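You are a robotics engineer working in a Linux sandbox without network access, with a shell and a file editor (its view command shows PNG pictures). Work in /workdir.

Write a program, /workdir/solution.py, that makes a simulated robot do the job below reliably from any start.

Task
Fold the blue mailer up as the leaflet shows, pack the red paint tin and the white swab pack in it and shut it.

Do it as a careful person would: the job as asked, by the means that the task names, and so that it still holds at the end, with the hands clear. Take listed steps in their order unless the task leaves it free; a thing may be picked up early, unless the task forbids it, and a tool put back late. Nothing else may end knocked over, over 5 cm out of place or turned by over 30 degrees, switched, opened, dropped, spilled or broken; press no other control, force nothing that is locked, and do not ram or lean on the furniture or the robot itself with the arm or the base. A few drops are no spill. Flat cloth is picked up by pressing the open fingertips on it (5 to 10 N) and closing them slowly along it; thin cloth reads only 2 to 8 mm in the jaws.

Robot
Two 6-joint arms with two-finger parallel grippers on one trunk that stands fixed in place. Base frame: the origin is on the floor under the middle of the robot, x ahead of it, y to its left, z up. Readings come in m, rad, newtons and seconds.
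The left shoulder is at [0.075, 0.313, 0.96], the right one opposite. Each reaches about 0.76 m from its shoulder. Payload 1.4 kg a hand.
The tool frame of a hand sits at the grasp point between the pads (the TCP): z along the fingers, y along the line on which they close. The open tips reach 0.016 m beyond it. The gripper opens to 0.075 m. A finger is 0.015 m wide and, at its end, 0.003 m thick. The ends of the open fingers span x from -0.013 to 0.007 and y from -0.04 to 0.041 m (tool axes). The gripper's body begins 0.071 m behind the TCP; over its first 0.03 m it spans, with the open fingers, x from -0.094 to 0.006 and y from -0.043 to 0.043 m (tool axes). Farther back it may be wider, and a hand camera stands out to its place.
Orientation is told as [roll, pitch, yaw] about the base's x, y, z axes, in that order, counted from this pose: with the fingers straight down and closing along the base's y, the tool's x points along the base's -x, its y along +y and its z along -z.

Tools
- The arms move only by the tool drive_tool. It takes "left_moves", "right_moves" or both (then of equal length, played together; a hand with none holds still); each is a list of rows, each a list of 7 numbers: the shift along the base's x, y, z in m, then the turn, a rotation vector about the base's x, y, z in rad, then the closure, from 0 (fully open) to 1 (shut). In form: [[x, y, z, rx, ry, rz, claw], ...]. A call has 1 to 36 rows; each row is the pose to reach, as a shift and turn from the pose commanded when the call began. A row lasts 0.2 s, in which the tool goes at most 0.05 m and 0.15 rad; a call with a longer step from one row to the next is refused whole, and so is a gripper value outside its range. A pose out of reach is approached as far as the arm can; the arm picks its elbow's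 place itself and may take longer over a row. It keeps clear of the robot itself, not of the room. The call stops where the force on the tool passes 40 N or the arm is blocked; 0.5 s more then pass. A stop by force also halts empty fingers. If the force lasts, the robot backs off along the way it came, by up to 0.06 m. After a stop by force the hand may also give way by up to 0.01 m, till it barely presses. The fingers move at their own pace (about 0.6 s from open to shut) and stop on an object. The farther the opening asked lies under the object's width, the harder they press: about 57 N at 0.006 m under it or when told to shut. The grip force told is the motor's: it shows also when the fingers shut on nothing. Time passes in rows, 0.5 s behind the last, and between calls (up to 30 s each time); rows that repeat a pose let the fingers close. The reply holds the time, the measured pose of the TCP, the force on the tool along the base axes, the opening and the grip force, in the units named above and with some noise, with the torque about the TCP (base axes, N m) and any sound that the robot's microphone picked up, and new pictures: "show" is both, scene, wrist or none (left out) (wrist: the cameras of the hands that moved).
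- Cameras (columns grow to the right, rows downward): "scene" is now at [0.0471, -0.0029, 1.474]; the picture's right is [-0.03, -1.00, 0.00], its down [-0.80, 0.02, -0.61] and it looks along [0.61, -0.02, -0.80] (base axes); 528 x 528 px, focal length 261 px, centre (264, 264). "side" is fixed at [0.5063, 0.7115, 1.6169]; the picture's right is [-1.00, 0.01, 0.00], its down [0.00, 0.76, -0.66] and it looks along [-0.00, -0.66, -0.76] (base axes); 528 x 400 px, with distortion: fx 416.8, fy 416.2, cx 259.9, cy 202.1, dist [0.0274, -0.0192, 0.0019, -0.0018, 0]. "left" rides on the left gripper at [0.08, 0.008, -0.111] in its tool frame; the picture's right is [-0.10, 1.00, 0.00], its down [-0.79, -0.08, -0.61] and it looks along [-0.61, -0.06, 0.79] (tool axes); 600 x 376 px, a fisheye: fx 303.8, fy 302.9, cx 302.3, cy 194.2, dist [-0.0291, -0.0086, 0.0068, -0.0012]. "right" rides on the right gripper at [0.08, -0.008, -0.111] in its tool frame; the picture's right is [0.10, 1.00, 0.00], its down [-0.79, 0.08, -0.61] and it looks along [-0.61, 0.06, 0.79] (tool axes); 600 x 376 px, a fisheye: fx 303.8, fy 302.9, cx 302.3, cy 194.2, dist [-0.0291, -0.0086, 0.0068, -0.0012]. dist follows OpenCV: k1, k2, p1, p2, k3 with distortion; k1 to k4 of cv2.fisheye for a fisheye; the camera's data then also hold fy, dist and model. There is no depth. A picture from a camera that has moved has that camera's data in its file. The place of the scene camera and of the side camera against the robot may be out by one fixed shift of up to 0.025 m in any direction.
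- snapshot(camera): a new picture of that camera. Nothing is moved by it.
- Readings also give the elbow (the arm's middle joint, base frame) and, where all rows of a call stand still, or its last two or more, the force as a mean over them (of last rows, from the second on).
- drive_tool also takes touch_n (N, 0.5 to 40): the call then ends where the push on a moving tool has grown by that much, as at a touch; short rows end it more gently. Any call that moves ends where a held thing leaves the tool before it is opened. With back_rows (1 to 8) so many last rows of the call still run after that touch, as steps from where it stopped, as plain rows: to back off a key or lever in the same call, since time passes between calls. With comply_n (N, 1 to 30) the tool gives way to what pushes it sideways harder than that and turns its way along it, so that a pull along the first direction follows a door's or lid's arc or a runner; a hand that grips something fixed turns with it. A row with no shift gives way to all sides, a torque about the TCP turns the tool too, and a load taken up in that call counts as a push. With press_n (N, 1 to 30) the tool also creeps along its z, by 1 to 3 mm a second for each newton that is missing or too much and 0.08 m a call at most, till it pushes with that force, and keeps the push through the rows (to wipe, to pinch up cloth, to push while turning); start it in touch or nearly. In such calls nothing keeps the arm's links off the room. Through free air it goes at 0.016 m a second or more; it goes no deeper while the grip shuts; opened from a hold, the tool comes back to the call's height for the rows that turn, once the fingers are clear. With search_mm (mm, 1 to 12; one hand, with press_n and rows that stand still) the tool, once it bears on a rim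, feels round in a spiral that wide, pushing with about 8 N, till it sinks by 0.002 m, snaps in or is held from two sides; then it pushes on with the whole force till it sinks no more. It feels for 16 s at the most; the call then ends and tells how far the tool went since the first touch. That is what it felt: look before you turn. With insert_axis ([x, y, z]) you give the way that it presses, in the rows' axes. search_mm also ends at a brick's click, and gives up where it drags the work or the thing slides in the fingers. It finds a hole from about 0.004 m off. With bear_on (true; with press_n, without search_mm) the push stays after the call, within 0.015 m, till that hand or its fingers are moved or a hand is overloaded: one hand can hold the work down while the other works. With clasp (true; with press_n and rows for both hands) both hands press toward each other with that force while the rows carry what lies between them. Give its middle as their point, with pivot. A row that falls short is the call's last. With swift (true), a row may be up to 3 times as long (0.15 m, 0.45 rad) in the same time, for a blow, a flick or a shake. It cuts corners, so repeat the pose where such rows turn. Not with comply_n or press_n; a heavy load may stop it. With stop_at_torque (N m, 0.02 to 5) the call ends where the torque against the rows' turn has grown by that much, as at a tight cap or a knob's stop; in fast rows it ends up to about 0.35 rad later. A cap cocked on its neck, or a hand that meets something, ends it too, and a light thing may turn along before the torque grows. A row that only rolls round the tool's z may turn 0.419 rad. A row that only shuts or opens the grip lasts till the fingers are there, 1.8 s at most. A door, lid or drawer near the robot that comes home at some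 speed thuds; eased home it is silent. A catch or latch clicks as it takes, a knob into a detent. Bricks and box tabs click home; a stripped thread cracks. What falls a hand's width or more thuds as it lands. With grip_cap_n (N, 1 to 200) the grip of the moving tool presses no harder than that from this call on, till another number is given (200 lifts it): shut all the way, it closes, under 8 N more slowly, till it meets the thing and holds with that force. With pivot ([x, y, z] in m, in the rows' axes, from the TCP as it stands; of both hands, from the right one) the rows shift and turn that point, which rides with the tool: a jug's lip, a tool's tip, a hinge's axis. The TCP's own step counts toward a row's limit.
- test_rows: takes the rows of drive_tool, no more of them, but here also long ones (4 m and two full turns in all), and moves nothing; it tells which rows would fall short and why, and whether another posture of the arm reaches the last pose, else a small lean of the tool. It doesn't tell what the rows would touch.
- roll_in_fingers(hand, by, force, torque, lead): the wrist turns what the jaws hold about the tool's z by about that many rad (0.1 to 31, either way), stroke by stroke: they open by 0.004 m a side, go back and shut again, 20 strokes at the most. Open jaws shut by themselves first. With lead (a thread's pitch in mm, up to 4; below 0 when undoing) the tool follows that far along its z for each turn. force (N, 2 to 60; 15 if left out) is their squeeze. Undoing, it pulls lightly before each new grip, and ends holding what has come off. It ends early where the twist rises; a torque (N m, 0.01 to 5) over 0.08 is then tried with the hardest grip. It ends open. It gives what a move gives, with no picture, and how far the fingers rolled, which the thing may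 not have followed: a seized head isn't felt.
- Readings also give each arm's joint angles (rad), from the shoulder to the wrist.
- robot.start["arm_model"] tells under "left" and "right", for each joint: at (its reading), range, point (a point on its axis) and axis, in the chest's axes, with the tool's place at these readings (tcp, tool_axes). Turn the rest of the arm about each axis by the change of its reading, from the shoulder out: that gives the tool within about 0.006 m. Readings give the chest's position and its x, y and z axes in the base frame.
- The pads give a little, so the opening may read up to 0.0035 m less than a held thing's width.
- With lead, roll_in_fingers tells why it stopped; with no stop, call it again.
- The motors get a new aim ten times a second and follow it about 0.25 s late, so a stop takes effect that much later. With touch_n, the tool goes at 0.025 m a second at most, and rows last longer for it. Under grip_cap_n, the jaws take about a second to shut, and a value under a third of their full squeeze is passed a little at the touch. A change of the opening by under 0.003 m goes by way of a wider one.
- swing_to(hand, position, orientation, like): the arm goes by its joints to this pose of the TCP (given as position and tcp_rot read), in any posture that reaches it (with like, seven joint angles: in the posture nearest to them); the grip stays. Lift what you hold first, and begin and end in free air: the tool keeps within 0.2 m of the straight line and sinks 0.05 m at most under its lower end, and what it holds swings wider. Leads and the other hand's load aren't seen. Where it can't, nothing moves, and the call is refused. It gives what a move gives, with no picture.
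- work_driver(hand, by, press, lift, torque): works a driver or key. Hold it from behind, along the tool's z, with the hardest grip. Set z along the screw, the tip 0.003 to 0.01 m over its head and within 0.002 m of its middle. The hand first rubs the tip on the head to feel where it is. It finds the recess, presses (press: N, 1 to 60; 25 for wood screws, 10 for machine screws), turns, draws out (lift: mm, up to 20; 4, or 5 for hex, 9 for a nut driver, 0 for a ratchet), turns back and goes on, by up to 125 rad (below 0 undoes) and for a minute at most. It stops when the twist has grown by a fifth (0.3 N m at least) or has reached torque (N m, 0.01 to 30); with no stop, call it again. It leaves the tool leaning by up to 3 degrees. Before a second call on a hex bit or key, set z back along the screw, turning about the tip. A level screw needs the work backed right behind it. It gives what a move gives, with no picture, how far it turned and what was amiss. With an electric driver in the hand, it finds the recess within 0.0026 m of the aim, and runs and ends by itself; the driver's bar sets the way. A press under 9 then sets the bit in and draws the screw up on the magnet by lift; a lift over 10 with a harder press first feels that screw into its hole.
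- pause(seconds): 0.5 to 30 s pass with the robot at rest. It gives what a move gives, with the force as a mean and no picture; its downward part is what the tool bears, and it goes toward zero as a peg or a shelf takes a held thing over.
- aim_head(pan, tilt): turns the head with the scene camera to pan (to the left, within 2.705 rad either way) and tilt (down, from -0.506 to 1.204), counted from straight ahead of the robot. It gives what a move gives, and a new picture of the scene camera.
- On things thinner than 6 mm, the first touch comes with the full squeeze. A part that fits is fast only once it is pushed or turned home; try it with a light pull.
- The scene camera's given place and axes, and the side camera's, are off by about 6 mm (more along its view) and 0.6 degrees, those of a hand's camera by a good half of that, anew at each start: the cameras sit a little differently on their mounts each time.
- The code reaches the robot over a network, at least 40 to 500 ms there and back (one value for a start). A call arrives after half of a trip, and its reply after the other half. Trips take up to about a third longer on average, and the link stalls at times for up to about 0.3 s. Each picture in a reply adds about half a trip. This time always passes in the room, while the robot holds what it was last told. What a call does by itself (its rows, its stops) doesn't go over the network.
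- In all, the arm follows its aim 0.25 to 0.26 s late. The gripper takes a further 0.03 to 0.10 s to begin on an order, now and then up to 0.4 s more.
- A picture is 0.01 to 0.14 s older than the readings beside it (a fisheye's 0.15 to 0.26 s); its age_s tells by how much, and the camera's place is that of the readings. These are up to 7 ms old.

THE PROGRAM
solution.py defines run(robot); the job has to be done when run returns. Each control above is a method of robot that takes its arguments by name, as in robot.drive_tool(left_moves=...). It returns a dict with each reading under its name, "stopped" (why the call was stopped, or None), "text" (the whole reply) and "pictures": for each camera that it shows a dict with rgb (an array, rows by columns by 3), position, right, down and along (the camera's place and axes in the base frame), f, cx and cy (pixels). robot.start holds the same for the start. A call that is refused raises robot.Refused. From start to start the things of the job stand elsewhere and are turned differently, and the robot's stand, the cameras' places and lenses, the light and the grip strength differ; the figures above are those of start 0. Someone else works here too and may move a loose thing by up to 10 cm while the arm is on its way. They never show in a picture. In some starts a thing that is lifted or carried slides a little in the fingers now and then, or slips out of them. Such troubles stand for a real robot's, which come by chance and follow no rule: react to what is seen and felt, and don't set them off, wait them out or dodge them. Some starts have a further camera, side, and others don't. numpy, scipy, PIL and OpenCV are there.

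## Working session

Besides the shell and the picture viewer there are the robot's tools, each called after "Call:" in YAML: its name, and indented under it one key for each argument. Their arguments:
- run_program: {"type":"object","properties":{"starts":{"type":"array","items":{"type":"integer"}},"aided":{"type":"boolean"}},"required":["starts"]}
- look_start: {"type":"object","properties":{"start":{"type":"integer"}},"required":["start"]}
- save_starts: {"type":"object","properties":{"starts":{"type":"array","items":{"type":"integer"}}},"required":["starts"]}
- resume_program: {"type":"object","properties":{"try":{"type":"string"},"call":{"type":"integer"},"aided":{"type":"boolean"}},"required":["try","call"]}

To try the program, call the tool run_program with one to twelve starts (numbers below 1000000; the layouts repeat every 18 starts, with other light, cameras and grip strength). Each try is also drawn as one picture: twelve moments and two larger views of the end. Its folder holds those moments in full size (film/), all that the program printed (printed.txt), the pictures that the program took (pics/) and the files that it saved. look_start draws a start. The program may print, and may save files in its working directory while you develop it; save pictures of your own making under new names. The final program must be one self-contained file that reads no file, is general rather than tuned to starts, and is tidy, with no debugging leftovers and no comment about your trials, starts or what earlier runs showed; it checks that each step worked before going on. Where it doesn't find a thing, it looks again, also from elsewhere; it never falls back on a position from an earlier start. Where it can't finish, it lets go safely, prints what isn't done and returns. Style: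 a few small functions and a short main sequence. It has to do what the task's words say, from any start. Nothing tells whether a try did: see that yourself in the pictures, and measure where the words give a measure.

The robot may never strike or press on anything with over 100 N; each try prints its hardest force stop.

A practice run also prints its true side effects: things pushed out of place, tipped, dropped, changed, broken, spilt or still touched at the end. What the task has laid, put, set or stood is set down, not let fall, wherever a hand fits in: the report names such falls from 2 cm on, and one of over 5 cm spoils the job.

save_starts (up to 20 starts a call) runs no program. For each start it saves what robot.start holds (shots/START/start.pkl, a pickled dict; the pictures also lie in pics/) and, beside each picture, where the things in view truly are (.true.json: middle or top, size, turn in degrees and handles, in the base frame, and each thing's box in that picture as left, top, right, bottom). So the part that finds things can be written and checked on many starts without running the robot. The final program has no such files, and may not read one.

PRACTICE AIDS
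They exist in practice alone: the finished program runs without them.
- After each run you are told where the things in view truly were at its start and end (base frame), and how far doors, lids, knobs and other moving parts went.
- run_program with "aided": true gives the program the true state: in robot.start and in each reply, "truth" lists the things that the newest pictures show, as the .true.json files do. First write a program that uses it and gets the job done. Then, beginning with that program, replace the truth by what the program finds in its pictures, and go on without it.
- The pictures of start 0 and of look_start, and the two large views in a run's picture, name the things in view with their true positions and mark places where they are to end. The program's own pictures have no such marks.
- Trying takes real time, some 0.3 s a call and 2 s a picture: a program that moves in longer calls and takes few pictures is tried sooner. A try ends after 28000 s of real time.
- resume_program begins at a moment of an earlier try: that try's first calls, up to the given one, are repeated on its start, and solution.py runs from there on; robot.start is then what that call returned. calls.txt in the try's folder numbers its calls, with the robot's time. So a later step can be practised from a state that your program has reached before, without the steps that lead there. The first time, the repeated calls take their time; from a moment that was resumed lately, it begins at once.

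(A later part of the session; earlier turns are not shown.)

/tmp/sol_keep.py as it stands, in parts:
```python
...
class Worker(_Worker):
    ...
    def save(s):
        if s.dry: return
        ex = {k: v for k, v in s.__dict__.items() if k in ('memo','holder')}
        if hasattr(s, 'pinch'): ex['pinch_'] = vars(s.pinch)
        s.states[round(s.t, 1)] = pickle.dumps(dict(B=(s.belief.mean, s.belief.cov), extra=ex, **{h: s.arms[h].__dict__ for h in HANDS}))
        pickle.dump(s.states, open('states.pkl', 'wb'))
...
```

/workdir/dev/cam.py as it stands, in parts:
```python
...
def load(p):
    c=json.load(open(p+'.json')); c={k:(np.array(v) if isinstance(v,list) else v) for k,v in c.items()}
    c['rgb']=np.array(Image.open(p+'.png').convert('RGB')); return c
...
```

```bash
cd /workdir; cat dev/steps.py
```

```text
# ---------------------------------------------------------------- the job

def mirrored(way):
    """A right-hand path point for the left hand."""
    flip, swap = np.diag([-1.0, 1, 1]), np.diag([1.0, -1, 1])
    key = tuple(np.round(np.abs(way.place), 3)); HINT['m', key] = {k.replace('right', 'left'): v for k, v in HINT.get(key, {}).items()}
    return Way(flip @ way.place, flip @ way.hand @ swap, way.gap, flip @ way.force, swap @ way.at)


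def sided(name, path):
    return path if name == 'right' else [mirrored(way) for way in path]


def both(path):
    return {name: sided(name, path) for name in HANDS}


def outer_tip(gap):
    """Inner front corner of the right hand's right fingertip."""
    return 5, -gap / 2, 16


def calibrate(worker):
    """Look at the flat blank with both hand cameras from several postures."""
    views = {name: [] for name in HANDS}
    for i, (place, hand) in enumerate((((130, 60, 150), tool(40, 20, -10)), ((120, 40, 90), tool(70, 0, -45)),
                                       ((150, 130, 70), tool(30, 45, 0)), ((130, 90, 70), tool(0, 15, 0)))):
        worker.move(**both([Way(place, hand, OPEN)]), hold=1)
        worker.look(*HANDS, rough=i < 2)
        for picture in worker.pictures:
            views[picture.name].append(picture)
    for pictures in views.values():
        worker.belief.fit_mount(pictures)
    worker.recalibrate()


def arc(crease, radius, angle):
    """Point at this distance from an upward-folding crease at u = crease, and the way out along the panel."""
    out = np.array([np.cos(np.radians(angle)), 0, np.sin(np.radians(angle))])
    return np.array([crease, 0, 1.5]) + radius * out, out


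def on(panel, u, v, angles):
    """Where a point on the outer face of the blank lies with the creases at these angles, and the way inward."""
    rot, shift = panel_frames(angles)[panel]
    return rot @ [u, v, -1.5] + shift, rot[:, 2]


def sprung(peak):
    """Angle to which a crease springs back."""
    return 0.585 * (peak - 10)


def rest_height(hand, gap=0):
    """Height of the middle of the fingertips when their lowest corner is at zero."""
    return -min(hand[2] @ [x, y * (gap / 2 + 3), 0] for x in (-9, 6) for y in (-1, 1))


def reach(worker, name, u, v):
    """Level distance of a point of the mailer's frame from the foot of an arm."""
    origin, frame = worker.belief.frame()
    return np.linalg.norm((origin + frame @ [u, v, 0] - worker.arms[name].points[0])[:2])


def clamp(worker, u, v, force):
    """Set one finger of each open hand on the table beside two opposite edges and clamp the blank between them."""
    land, press = {}, {}
    for name, s in SIDE.items():
        pitch = np.clip((reach(worker, name, s * (u - 37), v) - 400) / 4, -12, 36)
        way = Way((u + 8, v, 0), tool(0, pitch, -7), 46, at=(5 if pitch > 0 else -8, -23, 16))
        land[name] = sided(name, [way.moved(0, 0, 35), way.moved(0, 0, 5), way.moved(0, 0, -2), way.but(force=(0, 0, -3))])
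        press[name] = sided(name, [way.moved(-6, 0, 0, force=(-force, 0, -3))])
    worker.move(speed=(30, 15, 4), **land)
    worker.move(speed=3, hold=1, **press)
    span = worker.tip('right', press['right'][0].at)[0] - worker.tip('left', press['left'][0].at)[0]
    worker.p('SPAN', span - 2 * u)
    return {name: path[0] for name, path in press.items()} if span > 2 * u - 16 else None


def let_go(worker, out=15, up=110):
    paths = {}
    for name, s in SIDE.items():
        way = worker.here(name)
        way = way.but(place=worker.tip(name, way.at), force=np.zeros(3))
        paths[name] = [way.moved(s * out, 0, w) for w in (3, up)]
    worker.move(speed=(10, 30), **paths)


def slide(worker, goal):
    """Clamp the flat blank by a pair of ears and slide it to (x, y), square to the robot."""
    belief, index = worker.belief, Belief.POSE[[0, 1, 3]]
    for _ in range(4):
        *now, yaw = belief.mean[index]
        shift = turn(-yaw * UP) @ [*np.subtract(goal, now), 0]
        if np.linalg.norm(shift) < 15 and abs(yaw + 90) < 4:
            return
        far = max(reach(worker, name, s * 111, 80) for name, s in SIDE.items()) > 550
        held = clamp(worker, 148, -75 if far else 80, 7)
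        if held:
            paths = {name: [] for name in HANDS}
            for share in np.linspace(0, 1, 6):
                part = turn(share * (-90 - yaw) * UP)
                for name, way in held.items():
                    paths[name].append(way.but(place=part @ way.place + share * shift, hand=part @ way.hand,
                                               force=part @ (way.force * [1, 1, 0.4])))
            worker.move(speed=10, hold=1, **paths)
            worker.snap('left', 'right')
            belief.mean[index] = *goal, -90
        let_go(worker)
        belief.loosen(8 + 0.1 * np.linalg.norm(shift), 3 + 0.1 * abs(yaw + 90))
        worker.look(*HANDS, 'scene', rough=True)
    raise Trouble('the mailer does not slide into place')


def squeeze_wing(worker, enough=29):
    held = clamp(worker, 142, 197, 11)
    way = held['right']
    floor, angle = worker.tip('right', way.at)[2], 0
    for drive in np.arange(2.5, 5.1, 0.25):
        edge, out = arc(87, 55, angle + 12)[0], arc(87, 55, angle + 6)[1]
        force = -(11 if angle < 20 else 9.5) * out + drive * np.array([-out[2], 0, out[0]])
        worker.move(speed=4, right=[way.but(place=edge + [2, 197, floor - 1.5], force=force)], left=[held['left'].but(force=(-force[0], 0, -3))])
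        angle = np.degrees(np.arcsin(np.clip((worker.tip('right', way.at)[2] - floor) / 55, 0, 1)))
        worker.p('NOW', angle); worker.snap('scene')
        if angle > enough:
            break
    let_go(worker, 30, 60)
    worker.belief.expect('right wing', sprung(angle), 8)


def lid_path(angles):
    """Path on which the shut right hand, behind the lid, carries it and the back wall forward."""
    path = []
    for angle in angles:
        u, along, off, yaw, pitch, tilt = (np.interp(angle, (0, 20, 50, 80, 100, 115, 130, 160), row) for row in (
            (64, 64, 64, 62, 58, 40, 20, 10), (190, 188, 178, 170, 165, 150, 140, 135), (17, 16, 13, 9, 7, 6, 5, 4),
            (0, 0, 0, 0, 5, 20, 40, 50), (20, 14, 10, 2, -10, -12, -12, -10), (-55, -66, -66, -58, -44, -38, -28, -25)))
        place, inward = on('lid', u, along, {'back': angle})
        path.append(hint(Way(place - off * inward, tool(yaw, pitch, tilt), 0, 2.0 * inward + [-1, 0, 0]), back=angle))
    return path


def press(place, hand, force, gap=0):
    """Path that sets the fingertips on the card at (u, v) and bears down."""
    way = Way((*place, 3 + rest_height(hand, gap)), hand, gap)
    return [way.moved(0, 0, 50), way.moved(0, 0, 5), way.moved(0, 0, -1), way.but(force=(0, 0, -force))]


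def unpress(worker, name, up=50):
    way = worker.here(name).but(force=np.zeros(3))
    return [way, way.moved(0, 0, up)]


def unloaded(path):
    return [way.but(force=np.zeros(3)) for way in path]


def finger_points(gap):
    """Points on the two fingers, in the tool's frame."""
    depths = [-55, -37, -12, 16]
    return np.array([(x, s * (gap / 2 + y), z) for z in range(16, -55, -2) for s in (-1, 1)
                     for x in np.linspace(np.interp(z, depths, [-94, -55, -30, -9]), 6, 7)
                     for y in (0, np.interp(z, depths, [27, 17, 8, 3]))])


def against(panel, u, v, angles, hand, push=0, face=1):
    """Path point at which the shut fingers, their tips at (u, v), lie against a panel's outer face (inner: -1)."""
    rot = panel_frames(angles)[panel][0]
    place, inward = on(panel, u, v, angles)
    points = (finger_points(0) - TIP) @ hand.T @ rot + [u, v, 0]
    outline = np.array(PANELS[panel][3], np.float32)
    depth = max(face * w for a, b, w in points if cv2.pointPolygonTest(outline, (a, b), False) >= 0)
    return hint(Way(place + (1.5 - face * (1.5 + depth)) * inward, hand, 0, face * push * inward), **angles)


def blend(angle, knots, *rows):
    return [np.interp(angle, knots, row) for row in rows]


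ASIDE = Way((205, 0, 110), tool(75, 20, -15))


def topple_path():
    """Path on which the shut left hand lays the upright lid back on the table, so that the base rears up."""
    path = []
    for slope in (86, 70, 55, 40, 25, 10, 0):
        pitch, tilt = blend(slope, (0, 86), (25, 45), (25, 45))
        back = max(65, slope)
        path.append(against('lid', -45, 228, {'back': back, 'base': back - slope}, tool(-90, pitch, tilt), face=-1))
    return [path[0].moved(-40, -40, 0)] + path + [path[-1].but(force=(0, 0, -4))]


def grasp_front(base, front, gap=0, depth=22, press=0):
    """The right hand astride the front wall."""
    angles = {'base': base, 'front': front}
    place, inward = on('front', 62, depth - 123, angles)
    return hint(Way(place + 1.5 * inward, turn([90 - base - front, 0, 0]) @ tool(90, 0, -35), gap, (0, 0, -press)), **angles)


def ear_path(wall, slope, angles):
    """Path on which the shut right hand swings an ear in; the wall stands at this slope."""
    path, sign = [], 1 if wall == 'back' else -1
    for angle in angles:
        if wall == 'front':
            yaw, pitch, tilt = blend(angle, (0, 90, 150), (90, 80, 80), (12, 8, -5), (-38, -43, -43))
        else:
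            yaw, pitch, tilt = blend(angle, (0, 30, 60, 90), (40, 40, 40, 60), (10, 20, 30, 30), (-50, -50, -38, -26))
        path.append(against(f'right {wall} ear', 132, sign * 80, {wall: slope, f'right {wall} ear': angle}, tool(yaw, pitch, tilt), 2))
    return path


def side_way(outer, top, tilt, push, v=-20, gap=0, along=212):
    way = against('right inner', along, v, {'right outer': outer, 'right top': top},
                  tool(0, np.interp(outer, (30, 80), (0, 22)), tilt), push)
    return way.but(gap=gap, at=(0, gap / 2, 16))


def die(u, w, gap, tilt, force=(0, 0, 0)):
    """The open right hand over its side wall, the inner fingertip at (u, w)."""
    return Way((u, -5, w), tool(0, 22, tilt), gap, force, (0, gap / 2, 16))


def nudge(slope, wing=0):
    """The shut right hand behind the lid's wing, with the back wall at this slope."""
    return against('right wing', 110, 170, {'back': slope, 'right wing': wing}, tool(0, 10, -45), 0.5)


OTHER = {'left': 'right', 'right': 'left'}


def go(worker, name, path, **options):
    """One hand follows a path that is written for the right hand."""
    worker.move(**{name: sided(name, path)}, **options)


def take_hold(worker, name):
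    """Pinch the front wall from above; then the other hand lets go of it."""
    above = grasp_front(0, 90, 30, -25)
    other = OTHER[name]
    worker.move(speed=(30, 20, 12), **{name: sided(name, [above.moved(40, 0, 30), above, grasp_front(0, 88, 30)]),
                                       other: [holding(worker, front=88, force=(0, 0, 0))]})
    go(worker, name, [grasp_front(0, 88)], hold=2)
    worker.move(**{other: [worker.here(other).but(gap=30, force=np.zeros(3))]}, hold=1)
    go(worker, other, [above, above.moved(50, 0, 40), ASIDE], speed=(12, 25, 30), hold=1)


def fold_ear(worker, name, wall):
    slope = worker.belief.angles()[wall]
    if wall == 'back':
        path = ear_path(wall, min(slope, 73), range(0, 166, 15))
        entry = [path[0].moved(70, 10, 50), path[0].moved(40, 18, 5), path[0].moved(0, 18, 0)]
        leave = [path[4].moved(70, -10, 30)]
    else:
        path = ear_path(wall, slope, range(0, 151, 15))
        entry, leave = [path[0].moved(20, -15, 60), path[0].moved(0, -10, 0)], []
    go(worker, name, unloaded(entry) + path, speed=(30, 15, 15, 10))
    worker.snap(name, 'scene')
    go(worker, name, unloaded(path[-2:3:-1] + leave + [ASIDE]), speed=15, hold=1)
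    worker.belief.expect(f'{name} {wall} ear', 90, 10)


UNDER = Way((212, -42, 8), tool(0, 10, -55))
RAISE = [(30, -55, 212), (45, -50, 208), (60, -45, 205), (75, -38, 205), (88, -32, 205)]


def raise_path():
    return [side_way(angle, 0, tilt, 1.5, along=along) for angle, tilt, along in RAISE]


def roll_side(worker, name):
    """With a fingertip under the side wall: stand it up, roll its inner half over and stroke the tabs home."""
    work(worker, name, raise_path()[:-1] + [side_way(88, 0, -30, 1.5, -10, 66)], speed=12)
    track(worker)
    worker.snap('scene')
    for part in (((10, 212), (25, 212), (40, 210), (55, 204)), ((70, 197), (85, 193), (100, 192))):
        work(worker, name, [side_way(91, top, top / 7 - 29, 4, 0, 66, along) for top, along in part], speed=6)
        track(worker)
    work(worker, name, [die(58, 56, 56, -10, (0, 0, -3)), die(62, 46, 44, -3, (2, 0, -2))], speed=6)
    worker.snap(name, 'scene')
    return lock_side(worker, name)


def lock_side(worker, name):
    """Squeeze the rolled side wall flat, then stroke its inner half down until both tabs click."""
    work(worker, name, [die(68, 32, 34, 0, (2, 0, -1)), die(76, 28, 26, 0, (1, 0, 0)), die(83, 27, 18, 0)], speed=6)
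    clicks = 0
    for squeeze in (10, 13, 16):
        work(worker, name, [die(94.5, 29, 0, 0)], hold=3, grip_cap_n=45)
        clicks += worker.reply['text'].count('click')
        worker.snap(name)
        work(worker, name, [die(94.5, 29, 0, 0)] * 2 + [die(94.5, 14, 0, 0, (0, 0, -squeeze / 2))], speed=4, hold=1, grip_cap_n=squeeze)
        clicks += worker.reply['text'].count('click')
        worker.snap(name)
        work(worker, name, [die(94.5, 22, 0, 0), die(85, 24, 18, 0)], speed=4, hold=2)
        if clicks >= 2:
            break
    work(worker, name, [die(80, 30, 30, 0), die(80, 90, 30, 0), ASIDE], speed=(8, 20, 30), hold=1, grip_cap_n=200)
    return clicks >= 2


def open_wing(worker, name):
    path = [against('right wing', 132, 190, {'back': 83, 'right wing': angle}, tool(60, 30, -35), face=-1) for angle in (45, 20, -15)]
    go(worker, name, [path[0].moved(60, -40, 0), path[0].moved(0, -15, 0), *path, path[0], path[0].moved(60, -40, 0)], speed=(30, 20, 10))


def raise_back_wall(worker):
    """With a fingertip under the raised wing and then under the lid, bend the back wall well past upright."""
    first = Way((150, 190, 3), tool(0, 20, -55), at=(6, -3, 16))
    worker.move(speed=(30, 10, 4), left=press((-25, -10), tool(-90, 10, 5), 20),
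                right=[first.moved(6, 0, 40), first.moved(2, 0, 7), first])
    worker.move(speed=6, right=[first.moved(-40, 0, 0), first.moved(-78, 0, 1, force=(-2, 0, 1))])
    worker.move(speed=12, right=lid_path(range(20, 101, 10)))
    worker.snap('scene')
    worker.move(speed=15, right=unloaded(lid_path(range(90, 30, -10))))
    worker.belief.expect('back', 52, 10)
    worker.move(speed=(30, 30, 30, 10, 4), left=unpress(worker, 'left') + press((-152, 20), tool(0, 0, 38), 22))
    worker.move(speed=12, right=lid_path(range(50, 141, 10)))
    worker.snap('scene')
    path = unloaded(lid_path(range(130, 60, -10)))
    worker.move(speed=15, right=path)
    worker.move(right=[path[-1].moved(120, 10, 20), ASIDE], left=unpress(worker, 'left') + sided('left', [ASIDE]), hold=1)
    worker.belief.expect('back', 80, 8)
    worker.belief.loosen(5, 2)


def raise_front_wall(worker, name):
    """The other hand lays the lid back so that the base rears up; this one takes the front wall and stands it up."""
    belief, other = worker.belief, OTHER[name]
    worker.move(speed=(30, 15, 12), **{other: sided(name, topple_path()), name: sided(name, [Way((215, -40, 190), tool(70, 20, -25), OPEN)])})
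    worker.move(**{other: unpress(worker, other) + sided(other, [Way((220, 110, 150), tool(60, 20, -20))])}, hold=1)
    belief.expect('back', 69, 6)
    belief.expect('base', 69, 6)
    belief.loosen(6, 3)
    worker.look(name, 'scene', rough=True)
    base = belief.angles()['base']
    go(worker, name, [grasp_front(base, 0, OPEN, depth=-30), grasp_front(base, 0, OPEN)], speed=(30, 15))
    go(worker, name, [grasp_front(base, 0)], hold=2)
    go(worker, name, [grasp_front(tipped, front, press=2) for tipped, front in (
        (base - 10, 15), (base - 20, 35), (base - 30, 52), (20, 75), (10, 90), (0, 105), (0, 88))], speed=12)
    belief.expect('base', 0, 0.1)
    belief.expect('front', 88, 3)
    belief.expect('back', 68, 5)
    anchor(worker, name)
    carry(worker)
    go(worker, other, [ASIDE], hold=1)


def straighten_back_wall(worker, name):
    """Push the back wall, which the folding has opened, upright again by the lid's flat wing."""
    path = [nudge(slope) for slope in (60, 75, 85, 95)]
    go(worker, name, unloaded([path[0].moved(90, 0, 30), path[0].moved(50, 10, 15)]) + path, speed=(30, 20, 20, 12))
    worker.snap('scene')
    go(worker, name, unloaded([path[1], path[0].moved(110, 0, 30)]), speed=(12, 20))
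    worker.belief.expect('back', 82, 4)


def prebend_side(worker, name):
    """With a fingertip under the side wall: bend it up once, so that it stays raised, and come back under it."""
    path = raise_path()
    low = path[0].moved(40, 0, 0)
    work(worker, name, path, speed=12)
    work(worker, name, unloaded(path[-2::-1] + [low, low.moved(0, 20, 70)]), speed=15)
    worker.belief.expect(name + ' outer', 41, 5)
    straighten_back_wall(worker, name)
    go(worker, name, unloaded([low.moved(0, 20, 70), UNDER.moved(35, -5, 5), UNDER.moved(0, 0, 2)]), speed=(30, 20, 12))


def anchor(worker, name):
    """Note how the front wall sits in the hand that pinches it."""
    rot, shift = panel_frames(worker.belief.angles())['front']
    hand = worker.belief.frame()[1].T @ worker.arms[name].pose()[1]
    worker.holder, worker.pinch = name, Way((worker.tip(name) - shift) @ rot, rot.T @ hand)


def holding(worker, base=0, front=86, force=(0, 0, -7)):
    """Path point at which the holding hand keeps the base and the front wall at these angles."""
    rot, shift = panel_frames({'base': base, 'front': front})['front']
    return Way(rot @ worker.pinch.place + shift, rot @ worker.pinch.hand, 0, force)


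def track(worker):
    """The mailer has gone along with the hand that holds it."""
    belief, pinch, (place, hand) = worker.belief, worker.pinch, worker.arms[worker.holder].pose()
    wall = hand @ pinch.hand.T
    across = wall[:, 0] @ belief.frame()[1]
    belief.mean[Belief.POSE[3]] += np.degrees(np.arctan2(across[1], across[0]))
    origin, frame = belief.frame()
    foot = np.array([pinch.place[0], -59, 0])
    belief.mean[Belief.POSE[:2]] += (place + hand @ TIP + wall @ (foot - pinch.place) - origin - frame @ foot)[:2]
    belief.loosen(1.5, 1)
    worker.p('TRACK', belief.mean[Belief.POSE])


def carry(worker, x=350, y=0):
    """Slide the held mailer to (x, y), square to the robot."""
    belief, index = worker.belief, Belief.POSE[[0, 1, 3]]
    belief.mean[index] = x, y, -90
    worker.move(speed=12, **{worker.holder: [holding(worker, force=(0, 0, 0))] * 2 + [holding(worker)]})
    track(worker)


def work(worker, name, path, **options):
    """The same, while the other hand holds the front wall against the push."""
    path = sided(name, path)
    braced = [holding(worker, force=-way.force * [0.7, 0.7, 0] - 7 * UP) for way in path]
    worker.move(**{name: path, worker.holder: braced}, **options)


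def get_under_side(worker, name):
    """The holding hand tips the mailer back, so that a fingertip can slip under the side wall."""
    free = (0, 0, 0)
    go(worker, name, [UNDER.moved(45, -10, 40)])
    worker.move(speed=(12, 20, 12), **{worker.holder: [holding(worker, 20, 78, free)],
                                       name: sided(name, [UNDER.moved(45, -10, 30), UNDER.moved(35, -5, 0), UNDER])})
    worker.move(speed=8, **{worker.holder: [holding(worker, force=free)] * 3 + [holding(worker)],
                            name: sided(name, [side_way(20, 0, -55, 2, v=-30)])})
    track(worker)


def fold_wing(worker, name):
    """One finger swings a wing of the lid round; with the other behind the lid, the hand then pinches it nearly flat.
    The lid gives way forward until the wing's crease does."""
    angles, path = worker.belief.angles(), []
    hand = tool(90, -2, -60)
    for angle in (0, 15, 30, 45, 60, 80, 100, 115, 130, 145, 158, 170):
        slope, radius = blend(angle, (0, 15, 30, 60, 100, 140), (angles['back'] + angles['lid'], 103, 107, 104, 97, 90), (48, 49, 49, 47, 46, 46))
        place, inward = on('right wing', 87 + radius, 196, {'back': 88, 'lid': slope - 88, 'right wing': angle})
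        gap = min(66, 3 + 46 * np.sin(np.radians(angle)) + max(0, 135 - angle) / 2 + 60 * (angle < 90))
        path.append(hint(Way(place - 1.5 * inward, hand, gap, 2.5 * inward * (0 < angle < 150), (0, gap / 2 + 1.5, 16)), right_wing=angle, lid=slope - 88))
    first = path[0].moved(0, 15, 0)
    wide = path[-1].moved(0, -54, 0, gap=OPEN, at=(0, OPEN / 2 + 1.5, 16))
    go(worker, name, [first.moved(50, -30, 5), first.moved(30, 0, 0), first])
    for part in (path[:3], path[3:5], path[5:8]):
        work(worker, name, part, speed=10)
        worker.snap(name)
    work(worker, name, path[8:], speed=8, hold=1)
    worker.snap(name, 'scene')
    go(worker, name, [wide, wide.moved(80, 0, 15), ASIDE.moved(0, 0, 30)], speed=(12, 25, 30), hold=1)
    worker.belief.expect(name + ' wing', 90, 8)
    worker.belief.expect('back', 88, 2)
    worker.belief.expect('lid', 3, 6)


def grasp_tuck(slope, lid, tuck, gap=0, out=0):
    """The right hand astride the side edge of the tuck flap."""
    place, inward = on('tuck', 55 + out * 0.77, 278 + out * 0.64, {'back': slope, 'lid': lid, 'tuck': tuck})
    return hint(Way(place + 1.5 * inward, turn([slope + lid + tuck - 90, 0, 0]) @ tool(90, 0, -50), gap), lid=lid, tuck=tuck)


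def fold_tuck(worker, name, peak=112):
    """Pinch the tuck flap and bend it over; then, with the other hand out of the way, bend the lid forward by it."""
    slope = worker.belief.angles()['back']
    lid = worker.belief.angles()['lid']
    go(worker, name, [grasp_tuck(slope, lid, 0, 60, 45).moved(70, -20, -40)] + [grasp_tuck(slope, lid, 0, 60, out) for out in (45, 0)], speed=(30, 25, 12))
    go(worker, name, [grasp_tuck(slope, lid, 0)], hold=2)
    if worker.arms[name].width < 1.5:
        raise Trouble('the tuck flap is not in the fingers')
    worker.snap(name, 'scene')
    work(worker, name, [grasp_tuck(slope, -angle * 0.29, angle) for angle in np.linspace(15, peak, 7)], speed=10, hold=1)
    worker.snap(name, 'scene')
    work(worker, name, [grasp_tuck(slope, lid, tuck) for lid, tuck in ((-22, 90), (-10, 70), (0, 60), (8, 59))], speed=10, hold=1)
    worker.snap(name, 'scene')
    clear = grasp_tuck(slope, 4, 59, 24, 45)
    go(worker, name, [grasp_tuck(slope, 4, 59, 24), clear, clear.moved(80, 0, -20), ASIDE], speed=(8, 15, 30), hold=1)
    worker.belief.expect('lid', 0, 10)
    worker.belief.expect('tuck', 59, 10)


def release_front(worker):
    name, above = worker.holder, grasp_front(0, 90, 30, -25)
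    worker.move(**{name: [holding(worker, force=(0, 0, 0))]}, hold=1)
    worker.move(**{name: [worker.here(name).but(gap=30)]}, hold=1)
    go(worker, name, [above, above.moved(50, 0, 40), ASIDE], speed=(12, 25, 30), hold=1)
```

```bash
cd /workdir; cat dev/devx.py; cat dev/build.py; cat dev/dry.py; cat dev/mon.py; for e in e21 e22 e24 e25 e26 e27; do echo "#### $e"; cat dev/$e.py; done
```

```text
# ---------------------------------------------------------------- dev hooks
import pickle
np.set_printoptions(precision=1, suppress=True, linewidth=200)
_Worker = Worker
class Worker(_Worker):
    def __init__(s, robot):
        s.out = open('out.txt', 'w'); s.states = {}; s.pics = []; s.t = robot.start['time']; s.dry = 'DRY' in globals(); s.tr = {}; s.misses = {}
        if 'STATE' in globals():
            s.robot = robot; d = pickle.loads(STATE); s.arms = {}; s.belief = Belief(); n = len(d['B'][0]); s.belief.mean[:n], s.belief.cov[:n, :n] = d['B']
            for h in HANDS: s.arms[h] = Arm.__new__(Arm); s.arms[h].__dict__.update(d[h])
            s.__dict__.update(d.get('extra', {}))
            if hasattr(s, 'pinch_'): s.pinch = Way(**s.pinch_)
        else: _Worker.__init__(s, robot)
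        s.truth(robot.start)
    def p(s, *a): print(*a, file=s.out, flush=True)
    def truth(s, r):
        t = r.get('truth') or []
        s.seen = {x['name']: x for x in (t['things'] if isinstance(t, dict) else t)}; s.tr.update(s.seen)
    def save(s):
        if s.dry: return
        ex = {k: v for k, v in s.__dict__.items() if k in ('memo','holder')}
        if hasattr(s, 'pinch'): ex['pinch_'] = vars(s.pinch)
        s.states[round(s.t, 1)] = pickle.dumps(dict(B=(s.belief.mean, s.belief.cov), extra=ex, **{h: s.arms[h].__dict__ for h in HANDS}))
        pickle.dump(s.states, open('states.pkl', 'wb'))
    def note_miss(s, name, miss):
        if miss > 1: s.misses[name] = max(s.misses.get(name, 0), miss)
    def send(s, rows, options):
        try: _Worker.send(s, rows, options); err = None
        except Trouble as e: err = e
        r = s.reply; s.t = r['time']; fr = s.belief.frame()[1]
        f = lambda v: ','.join('%.0f' % x for x in v).replace('-0', '0'); line = f't={s.t:.1f}'
        for h in rows[0]:
            w = s.here(h); a = s.arms[h]; held = h == getattr(s, 'holder', None) and len(rows[0]) > 1
            line += f" {h[0].upper()}" + ('' if held else f" {f(s.tip(h, w.at))}") + f" e {f(s.tip(h, w.at) - w.place)}" + ('' if held else f" F {f(-np.array(r[h + '_contact_force']) @ fr)} w{a.width:.0f}") + (' MISS %.0f' % s.misses.pop(h) if h in s.misses else '')
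        s.p(line)
        extra = [l[:230] for l in r['text'].split('\n') if l and not l.startswith(('left_', 'right_', 'time', 'chest', 'head', 'stops so far', 'left joints', 'right joints', 'stopped in'))]
        if extra or r['stopped']: s.p('   >>', (r['stopped'] or '')[:200], extra)
        s.save()
        if err: raise err
    def picture(s, name):
        r = s.robot.snapshot(camera=name); s.truth(r); s.last_pic = p = Picture(name, r['pictures'][name], s.arms.get(name))
        s.pics.append(p); s.allseen.update(s.seen); return p
    allseen = {}
    def angles_true(s):
        d = {n[12:].replace(' wall', '').replace(' lid wing', ' wing').replace(' flap', ''): t['now'] for n, t in s.allseen.items() if 'now' in t}
        if 'blue mailer' in s.allseen: d['base'] = s.allseen['blue mailer'].get('tilt', 0)
        return d
    def look(s, *cams, **kw):
        if s.dry: s.pictures = []; return [200] * len(cams)
        s.allseen = {}; s.pics = []; before = (s.belief.mean.copy(), s.belief.cov.copy())
        sup = _Worker.look(s, *cams, **kw); m = s.allseen.get('blue mailer', {}); T = s.angles_true(); A = s.belief.angles()
        s.p('LOOK', cams, sup, s.belief.mean[Belief.POSE], 'true', m.get('centre'), m.get('yaw'), ' '.join(f"{''.join(x[0] for x in k.split()) if ' ' in k else k}={A[k]:.0f}/{T.get(k, '?')}" for k in CREASES if abs(A[k]) > 2 or abs(T.get(k, 0)) > 2))
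        s.n = getattr(s, 'n', 0) + 1
        pickle.dump(dict(before=before, after=s.belief.mean, T=T, m=m, kw=kw, pics=[(p.name, p.data, dict(p.arm.__dict__) if p.arm else None) for p in s.pics]), open(f'look{s.t:06.1f}_{s.n}.pkl', 'wb'))
        s.save(); return sup
    def snap(s, *cams):
        if s.dry: return
        s.allseen = {}
        for c in cams: s.truth(s.robot.snapshot(camera=c)); s.allseen.update(s.seen)
        m = s.allseen.get('blue mailer', {})
        T = s.angles_true(); old = s.__dict__.setdefault('oldT', {}); new = {k: v for k, v in sorted(T.items()) if abs(v - old.get(k, 0)) > 1.2}; old.update(new)
        s.p('SNAP', m.get('centre', [])[:2], m.get('yaw'), ' '.join(f"{''.join(x[0] for x in k.split()) if ' ' in k else k}={v:.0f}" for k, v in new.items()))
_find_blank = find_blank
def find_blank(w):
    if w.dry:
        m = w.tr['blue mailer']; w.belief.mean[Belief.POSE] = m['centre'][0] * 1000, m['centre'][1] * 1000, 740, m['yaw']; return True
    ok = _find_blank(w); m = w.tr.get('blue mailer', {}); w.p('FIND', ok, w.belief.mean[Belief.POSE], m.get('centre'), m.get('yaw')); return ok

if 'DRY' in globals(): Belief.fit_mount = lambda *a: None
HINT = {}
def hint(way, **angles):
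    HINT[tuple(np.round(np.abs(way.place), 3))] = {k.replace('_', ' '): v for k, v in angles.items()}; return way
# python3 dev/build.py EXP [RUN TIME]  -> solution.py = core + devx + steps + EXP
import sys,pickle,glob,os
rd=lambda n: open(f'/workdir/dev/{n}.py').read()
src=rd('core')+rd('devx')
if len(sys.argv)>2:
    d=sorted(glob.glob(f'/workdir/runs/{sys.argv[2]}*'))[0]; st=pickle.load(open(d+'/states.pkl','rb')); t=float(sys.argv[3]); k=min(st,key=lambda x:abs(x-t))
    src+=f'\nSTATE={st[k]!r}\n'
    print(os.path.basename(d),k,[l.strip() for l in open(d+'/calls.txt') if abs(float(l.split()[1])-k)<0.11])
open('/workdir/solution.py','w').write(src+(rd('steps') if os.path.exists('/workdir/dev/steps.py') else '')+'\n'+rd(sys.argv[1]))
# kinematic dry run: python3 dev/dry.py START [x=350] [v] [c]   (x= forces canonical pose; c = clearances)
import sys,pickle,json,os,re,numpy as np,cv2
os.makedirs('/tmp/dry',exist_ok=True); os.chdir('/tmp/dry')
src=re.sub(r'\nSTATE=.*\n','\n',open('/workdir/solution.py').read())
G={'DRY':True}; G.update({a.split('=')[0]:float(a.split('=')[1]) for a in sys.argv[2:] if a[0].isupper()}); exec(src,G)
Rot,turn,DOWN=G['Rotation'],G['turn'],G['DOWN']
opt=dict((a.split('=')+[1])[:2] for a in sys.argv[2:])
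def cloud(gap):
    Z=np.arange(16,-72,-4.); zs=[-80,-55,-37,-12,16]; P={}
    pts=[(x,s*(gap/2+y),z) for z in Z for x in np.linspace(6,np.interp(z,zs,[-94,-94,-55,-30,-9]),3+int((16-z)/6)) for y in (0,np.interp(z,zs,[27,27,17,8,3])) for s in (-1,1)]
    pts=np.array(pts); P['tip']=pts[pts[:,2]>-5]; P['finger']=pts[pts[:,2]<=-5]
    box=lambda x,y,z,d=8: np.array([(a,b,c) for a in np.linspace(*x,2+int((x[1]-x[0])/d)) for b in np.linspace(*y,2+int((y[1]-y[0])/d)) for c in np.linspace(*z,2+int((z[1]-z[0])/d)) if a in x or b in y or c in z])
    P['body']=np.r_[box((-94,6),(-50,50),(-101,-71)),box((-80,-8),(-36,36),(-230,-101),12)]
    P['cam']=np.r_[box((62,100),(-26,26),(-140,-102)),box((-8,62),(-15,15),(-128,-108))]
    return P
def panel_dist(pts,angles):
    out={'table':pts[:,2].min()}
    for name,(rot,shift) in G['panel_frames'](angles).items():
        q=(pts-shift)@rot; poly=np.array(G['PANELS'][name][3],np.float32); near=q[np.abs(q[:,2])<12]
        near=near[((near[:,:2]>poly.min(0)-12)&(near[:,:2]<poly.max(0)+12)).all(1)]
        if len(near):
            d=np.array([-cv2.pointPolygonTest(poly,(float(a),float(b)),True) for a,b,_ in near]); v=np.hypot(np.maximum(d,0),near[:,2])-1.5
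            ins=near[d<0,2]
            out[name]=-min(ins.max(),-ins.min())-1.5 if len(ins) and ins.max()>0>ins.min() else v.min()
    return out
class R:
    class Refused(Exception): pass
    def __init__(s,n):
        s.start=pickle.load(open(f'/workdir/shots/{n}/start.pkl','rb'))
        s.T=json.load(open(f'/workdir/shots/{n}/pics/000_scene.true.json')); s.start['truth']=s.T; s.t=0
    def rep(s):
        r=dict(time=s.t,text='',stopped=None,truth=s.T)
        for h,a in s.w.arms.items():
            p,Q=a.forward(a.goal)[:2]
            r.update({h+'_position':p/1000,h+'_tcp_rot':Rot.from_matrix(Q@DOWN).as_euler('xyz'),h+'_width':max(a.gap,3)/1000,h+'_contact_force':[0,0,0],h+'_joint angles':np.radians(np.insert(a.goal,2,0))})
        return r
    def drive_tool(s,**k):
        s.t+=0.2*len(k.get('left_moves',k.get('right_moves')))+0.8
        return s.rep()
    def pause(s,seconds): s.t+=seconds; return s.rep()
W=G['Worker']; init=W.__init__
def i2(s,robot):
    init(s,robot); robot.w=s; m=s.tr['blue mailer']
    s.belief.mean[G['Belief'].POSE]=(float(opt['x']),float(opt.get('y',0)),740,float(opt.get('yaw',-90))) if 'x' in opt else (m['centre'][0]*1000,m['centre'][1]*1000,740,m['yaw'])
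W.__init__=i2
leg=W.leg
def leg2(s,ends,speed):
    from scipy.spatial import cKDTree
    a0={**s.belief.angles(),**getattr(s,'held',{})}; a1=s.belief.angles(); s.held={}
    for h,e in ends.items():
        key=tuple(np.round(np.abs(e.place),3)); s.held.update(G['HINT'].get(('m',key),G['HINT'].get(key,{})) if h=='left' else G['HINT'].get(key,{}))
    a1.update(s.held); st={h:s.here(h,ends[h].at if h in ends else None) for h in G['HANDS']}
    rows=leg(s,ends,speed); s.nleg=getattr(s,'nleg',0)+1; worst={}
    for h in ends:
        a=s.arms[h]; m=np.minimum(a.goal-a.range[:,0],a.range[:,1]-a.goal); m[2]=a.goal[2]-45
        if m.min()<9: worst[h[0]+' joint%d'%m.argmin()]=m.min()
    if 'c' in opt:
        o,fr=s.belief.frame()
        for f in np.linspace(0,1,min(len(rows),6)+1)[1:]:
            ang={k:a0[k]+f*(a1[k]-a0[k]) for k in a0}; allp={}
            for h in G['HANDS']:
                a=st[h]; e=ends.get(h,a); Rm=turn(f*G['turn_of'](e.hand@a.hand.T))@a.hand; p=a.place+f*(e.place-a.place)-Rm@a.at
                g=a.gap if e.gap is None else a.gap+f*(e.gap-a.gap); parts={k:v@Rm.T+p for k,v in cloud(g).items()}; allp[h]=np.concatenate(list(parts.values()))
                for k,v in parts.items():
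                    for n,d in panel_dist(v,ang).items():
                        if d<dict(tip=-3,finger=-1.5).get(k,5) and not (g<1 and n=='front' and k in ('tip','finger') and abs(p[1]+59)<45 and abs(Rm[1,1])>0.7 and abs(abs((p+Rm@G['TIP'])[0])-62)<3): key=f'{h[0]} {k}/{n}'; worst[key]=min(worst.get(key,99),d)
                wp=allp[h]@fr.T+o; pl=wp[wp[:,2]<925]
                if len(pl) and pl[:,0].min()<175: worst[h[0]+' plate']=pl[:,0].min()-160
            d=cKDTree(allp['left']).query(allp['right'])[0].min()
            if d<45: worst['hands']=min(worst.get('hands',99),d)
    if worst: s.p('CLASH leg',s.nleg,{h[0]:np.round(e.place).tolist() for h,e in ends.items()},{k:round(v) for k,v in s.held.items()},' '.join(f'[{k} {v:.0f}]' for k,v in worst.items()))
    return rows
W.leg=leg2
r=R(int(sys.argv[1])); G['run'](r); print('time',round(r.t))
for l in open('out.txt'):
    if 'MISS' in l or 'CLASH' in l or 'v' in opt: print(l.strip().replace('CLASH ','').replace('.0',''))
#!/usr/bin/env python3
# usage: mon.py RUN cols scale names...   (names: prefix of pics, or 'all', or cam name, or a:b index slice with cam)
import sys,glob,os
from PIL import Image, ImageDraw
run=sys.argv[1]
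run=sorted(glob.glob('/workdir/runs/*'))[-1] if run=='last' else glob.glob(f'/workdir/runs/{run}*')[0]
cols=int(sys.argv[2]); sc=float(sys.argv[3]); fs=[]
allf=[f for f in sorted(glob.glob(run+'/pics/*.png')) if not os.path.basename(f).startswith('000')]
for a in sys.argv[4:]:
    if a=='list': print(' '.join(os.path.basename(f)[:-4] for f in allf)); sys.exit()
    if '@' in a:
        cam,sl=a.split('@'); L=[f for f in allf if cam in os.path.basename(f)]; fs+=eval(f'L[{sl}]') if ':' in sl else [L[int(i)] for i in sl.split(',')]
    else: fs+=[f for f in allf if a=='all' or a in os.path.basename(f)]
ims=[]
for f in fs:
    im=Image.open(f).convert('RGB'); n=os.path.basename(f)[:-4]
    if 'left' in n or 'right' in n: im=im.rotate(180).crop((60,0,540,376))
    elif 'scene' in n: im=im.crop((124,130,404,350)).resize((480,376),Image.LANCZOS)
    else: im=im.crop((120,90,440,340)).resize((480,376),Image.LANCZOS)
    im=im.resize((int(480*sc),int(376*sc)),Image.LANCZOS); ImageDraw.Draw(im).text((3,3),n,fill=(255,0,0)); ims.append(im)
w,h=ims[0].size; W=Image.new('RGB',(w*min(cols,len(ims)),h*((len(ims)+cols-1)//cols)))
for i,im in enumerate(ims): W.paste(im,(w*(i%cols),h*(i//cols)))
W.save('/workdir/pics/a.png')
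#### e21
def run(robot):
    w=Worker(robot); B=w.belief
    if w.dry:
        B.expect('right wing',27,5); B.expect('back',82,1); w.move(**both([ASIDE]))
    raise_front_wall(w,'left')
    w.look('right','scene',rough=True)
    for name in ('right','left'):
        if name=='left': take_hold(w,'right'); B.loosen(3,1); w.look('left','scene')
        for wall in ('back','front'):
            fold_ear(w,name,wall)
        B.expect('back',68,6); B.loosen(4,2); w.look(name,'scene',rough=True)
        carry(w,OTHER[name],350,0)
#### e22
def run(robot):
    w=Worker(robot); B=w.belief
    if w.dry:
        for k,a in {'back':68,'front':88,'left front ear':90,'left back ear':90,'right front ear':90,'right back ear':90,'right wing':27}.items(): B.expect(k,a,1)
        w.move(left=sided('left',[ASIDE]), right=[grasp_front(0,91)])
    B.loosen(3,2); w.look('left','scene'); anchor(w,'right'); carry(w)
    for name in ('left','right'):
        if name=='right':
            take_hold(w,'left'); B.loosen(3,2); w.look('right','scene'); anchor(w,'left'); carry(w)
            open_wing(w,'right'); B.expect('right wing',10,8)
        get_under_side(w,name)
        if name=='left': prebend_side(w,name)
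        if not roll_side(w,name): return
        for k,a in {' outer':90,' top':82,' inner':97}.items(): B.expect(name+k,a,3)
        B.loosen(3,1); w.look(name,'scene')
#### e24
def run(robot):
    w=Worker(robot); B=w.belief; name='right'
    for k,a in {' outer':90,' top':82,' inner':97}.items(): B.expect('left'+k,a,3)
    B.loosen(3,1); w.look('left','scene')
    take_hold(w,'left'); B.loosen(3,2); w.look('right','scene'); anchor(w,'left'); carry(w)
    open_wing(w,'right'); B.expect('right wing',10,8)
    get_under_side(w,name)
    w.p(roll_side(w,name))
    for k,a in {' outer':90,' top':82,' inner':97}.items(): B.expect(name+k,a,3)
    B.loosen(3,1); w.look(name,'scene')
#### e25
def run(robot):
    w=Worker(robot); B=w.belief; name='right'
    w.p(lock_side(w,name))
    for k,a in {' outer':90,' top':82,' inner':97}.items(): B.expect(name+k,a,3)
    B.loosen(3,1); w.look(name,'scene')
#### e26
def run(robot):
    w=Worker(robot); B=w.belief
    B.expect('back',86,1)
    if w.dry:
        for k,a in {'front':88,'left front ear':90,'left back ear':90,'right front ear':90,'right back ear':90,'right wing':12}.items(): B.expect(k,a,1)
        for n in HANDS:
            for k,a in {' outer':90,' top':82,' inner':97}.items(): B.expect(n+k,a,3)
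        w.move(right=[ASIDE], left=sided('left',[grasp_front(0,88)])); anchor(w,'left')
    carry(w,380); w.look('right','scene')
    fold_wing(w,'right'); w.look('right','scene')
    take_hold(w,'right'); B.loosen(3,2); w.look('left','scene'); anchor(w,'right'); carry(w,380)
    fold_wing(w,'left'); w.look('left','scene')
    fold_tuck(w,'left'); B.loosen(8,3); w.look('left','right','scene',rough=True)
#### e27
def run(robot):
    w=Worker(robot); B=w.belief
    B.expect('back',87,1)
    fold_wing(w,'left'); w.look('left','scene')
    fold_tuck(w,'left'); B.loosen(3,1); w.look('left','scene',rough=True)
```

```bash
cd /workdir; python3 - <<'E'
import json,numpy as np,pickle
from PIL import Image
for n in range(18):
    T=json.load(open(f'shots/{n}/pics/000_scene.true.json')); T=T['things'] if isinstance(T,dict) else T
    s=''
    for t in T:
        if t['name'].startswith('blue mailer ') : continue
        c=t.get('centre') or t.get('top')
        s+=f" | {t['name'][:14]} {c[0]*1000:.0f},{c[1]*1000:.0f} y{t.get('yaw')}"
        if 'tin' in t['name'] or 'swab' in t['name']:
            b=np.array([75,313*np.sign(c[1])]); d=np.array(c[:2])*1000-b
            s+=f" r{np.hypot(*d):.0f} rel{(t['yaw']-np.degrees(np.arctan2(d[1],d[0]))+90)%180-90:.0f}"
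    print(n,s)
T=json.load(open(f'shots/10/pics/000_scene.true.json')); T=T['things'] if isinstance(T,dict) else T
for t in T:
    if not t['name'].startswith('blue mailer '): print(t)
W=Image.new('RGB',(528*3,330*3))
for i,n in enumerate((1,3,5,8,9,12,14,15,16)):
    W.paste(Image.open(f'shots/{n}/pics/000_scene.png').crop((0,90,528,420)),(528*(i%3),330*(i//3)))
W.save('pics/a.png')
E
```

```text
0  | blue mailer 447,69 y-67.0 | red paint tin 642,345 y-39.0 r568 rel-42 | white swab pac 668,-350 y31.0 r594 rel35
1  | blue mailer 432,-26 y-100.0 | red paint tin 636,208 y-156.0 r571 rel35 | white swab pac 397,-401 y-31.0 r334 rel-16
2  | blue mailer 433,67 y-72.0 | red paint tin 683,327 y3.0 r608 rel2 | white swab pac 563,-296 y-104.0 r488 rel74
3  | blue mailer 437,57 y-86.0 | red paint tin 528,406 y172.0 r462 rel-20 | white swab pac 572,-282 y108.0 r498 rel-76
4  | blue mailer 381,-94 y-108.0 | red paint tin 504,193 y-19.0 r445 rel-3 | white swab pac 539,-479 y26.0 r493 rel46 | measuring jug 620,600 y100.0 | sponge 500,760 yNone
5  | blue mailer 426,-192 y-102.0 | red paint tin 590,192 y-26.0 r529 rel-13 | white swab pac 512,-470 y-49.0 r464 rel-29 | measuring jug 670,550 y100.0 | sponge 550,710 yNone
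6  | blue mailer 393,61 y-81.0 | red paint tin 438,381 y3.0 r369 rel-8 | white swab pac 311,-238 y136.0 r248 rel-62
7  | blue mailer 330,-50 y-125.0 | red paint tin 360,312 y-61.0 r285 rel-61 | white swab pac 571,-321 y-64.0 r496 rel-63
8  | blue mailer 309,53 y-67.0 | red paint tin 378,376 y141.0 r309 rel-51 | white swab pac 307,-279 y136.0 r234 rel-52
9  | blue mailer 291,26 y-127.0 | red paint tin 370,338 y151.0 r296 rel-34 | white swab pac 255,-275 y14.0 r184 rel2
10  | blue mailer 344,-4 y-76.0 | red paint tin 382,308 y156.0 r307 rel-23 | white swab pac 270,-332 y-10.0 r196 rel-4
11  | blue mailer 296,-25 y-75.0 | red paint tin 351,330 y-66.0 r277 rel-70 | white swab pac 414,-356 y127.0 r342 rel-46
12  | blue mailer 438,-28 y-88.0 | red paint tin 340,253 y-107.0 r272 rel86 | white swab pac 574,-423 y-169.0 r511 rel23
13  | blue mailer 439,-55 y-84.0 | red paint tin 586,311 y-91.0 r511 rel89 | white swab pac 619,-370 y-122.0 r547 rel64 | measuring jug 670,650 y100.0
14  | blue mailer 465,-42 y-116.0 | red paint tin 669,195 y139.0 r606 rel-30 | white swab pac 633,-440 y-149.0 r572 rel44
15  | blue mailer 284,-54 y-54.0 | red paint tin 442,273 y-134.0 r369 rel52 | white swab pac 258,-412 y-158.0 r208 rel50
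16  | blue mailer 321,-111 y-84.0 | red paint tin 440,133 y76.0 r407 rel-78 | white swab pac 331,-417 y-56.0 r276 rel-34 | measuring jug 570,550 y100.0 | sponge 450,710 yNone
17  | blue mailer 404,-54 y-72.0 | red paint tin 490,293 y42.0 r415 rel45 | white swab pac 534,-421 y75.0 r472 rel88
{'name': 'blue mailer', 'centre': [0.344, -0.004, 0.741], 'size': [0.196, 0.118, 0.003], 'yaw': -76.0, 'tilt': 0, 'foot_top_z': [0.74, 0.743], 'box': [226, 242, 291, 288]}
{'name': 'red paint tin', 'centre': [0.382, 0.308, 0.749], 'size': [0.12, 0.052, 0.019], 'yaw': 156.0, 'tilt': 0, 'foot_top_z': [0.74, 0.759], 'box': [149, 240, 181, 276]}
{'name': 'white swab pack', 'centre': [0.27, -0.332, 0.75], 'size': [0.082, 0.05, 0.02], 'yaw': -10.0, 'tilt': 0, 'foot_top_z': [0.74, 0.76], 'box': [350, 266, 368, 292]}
```

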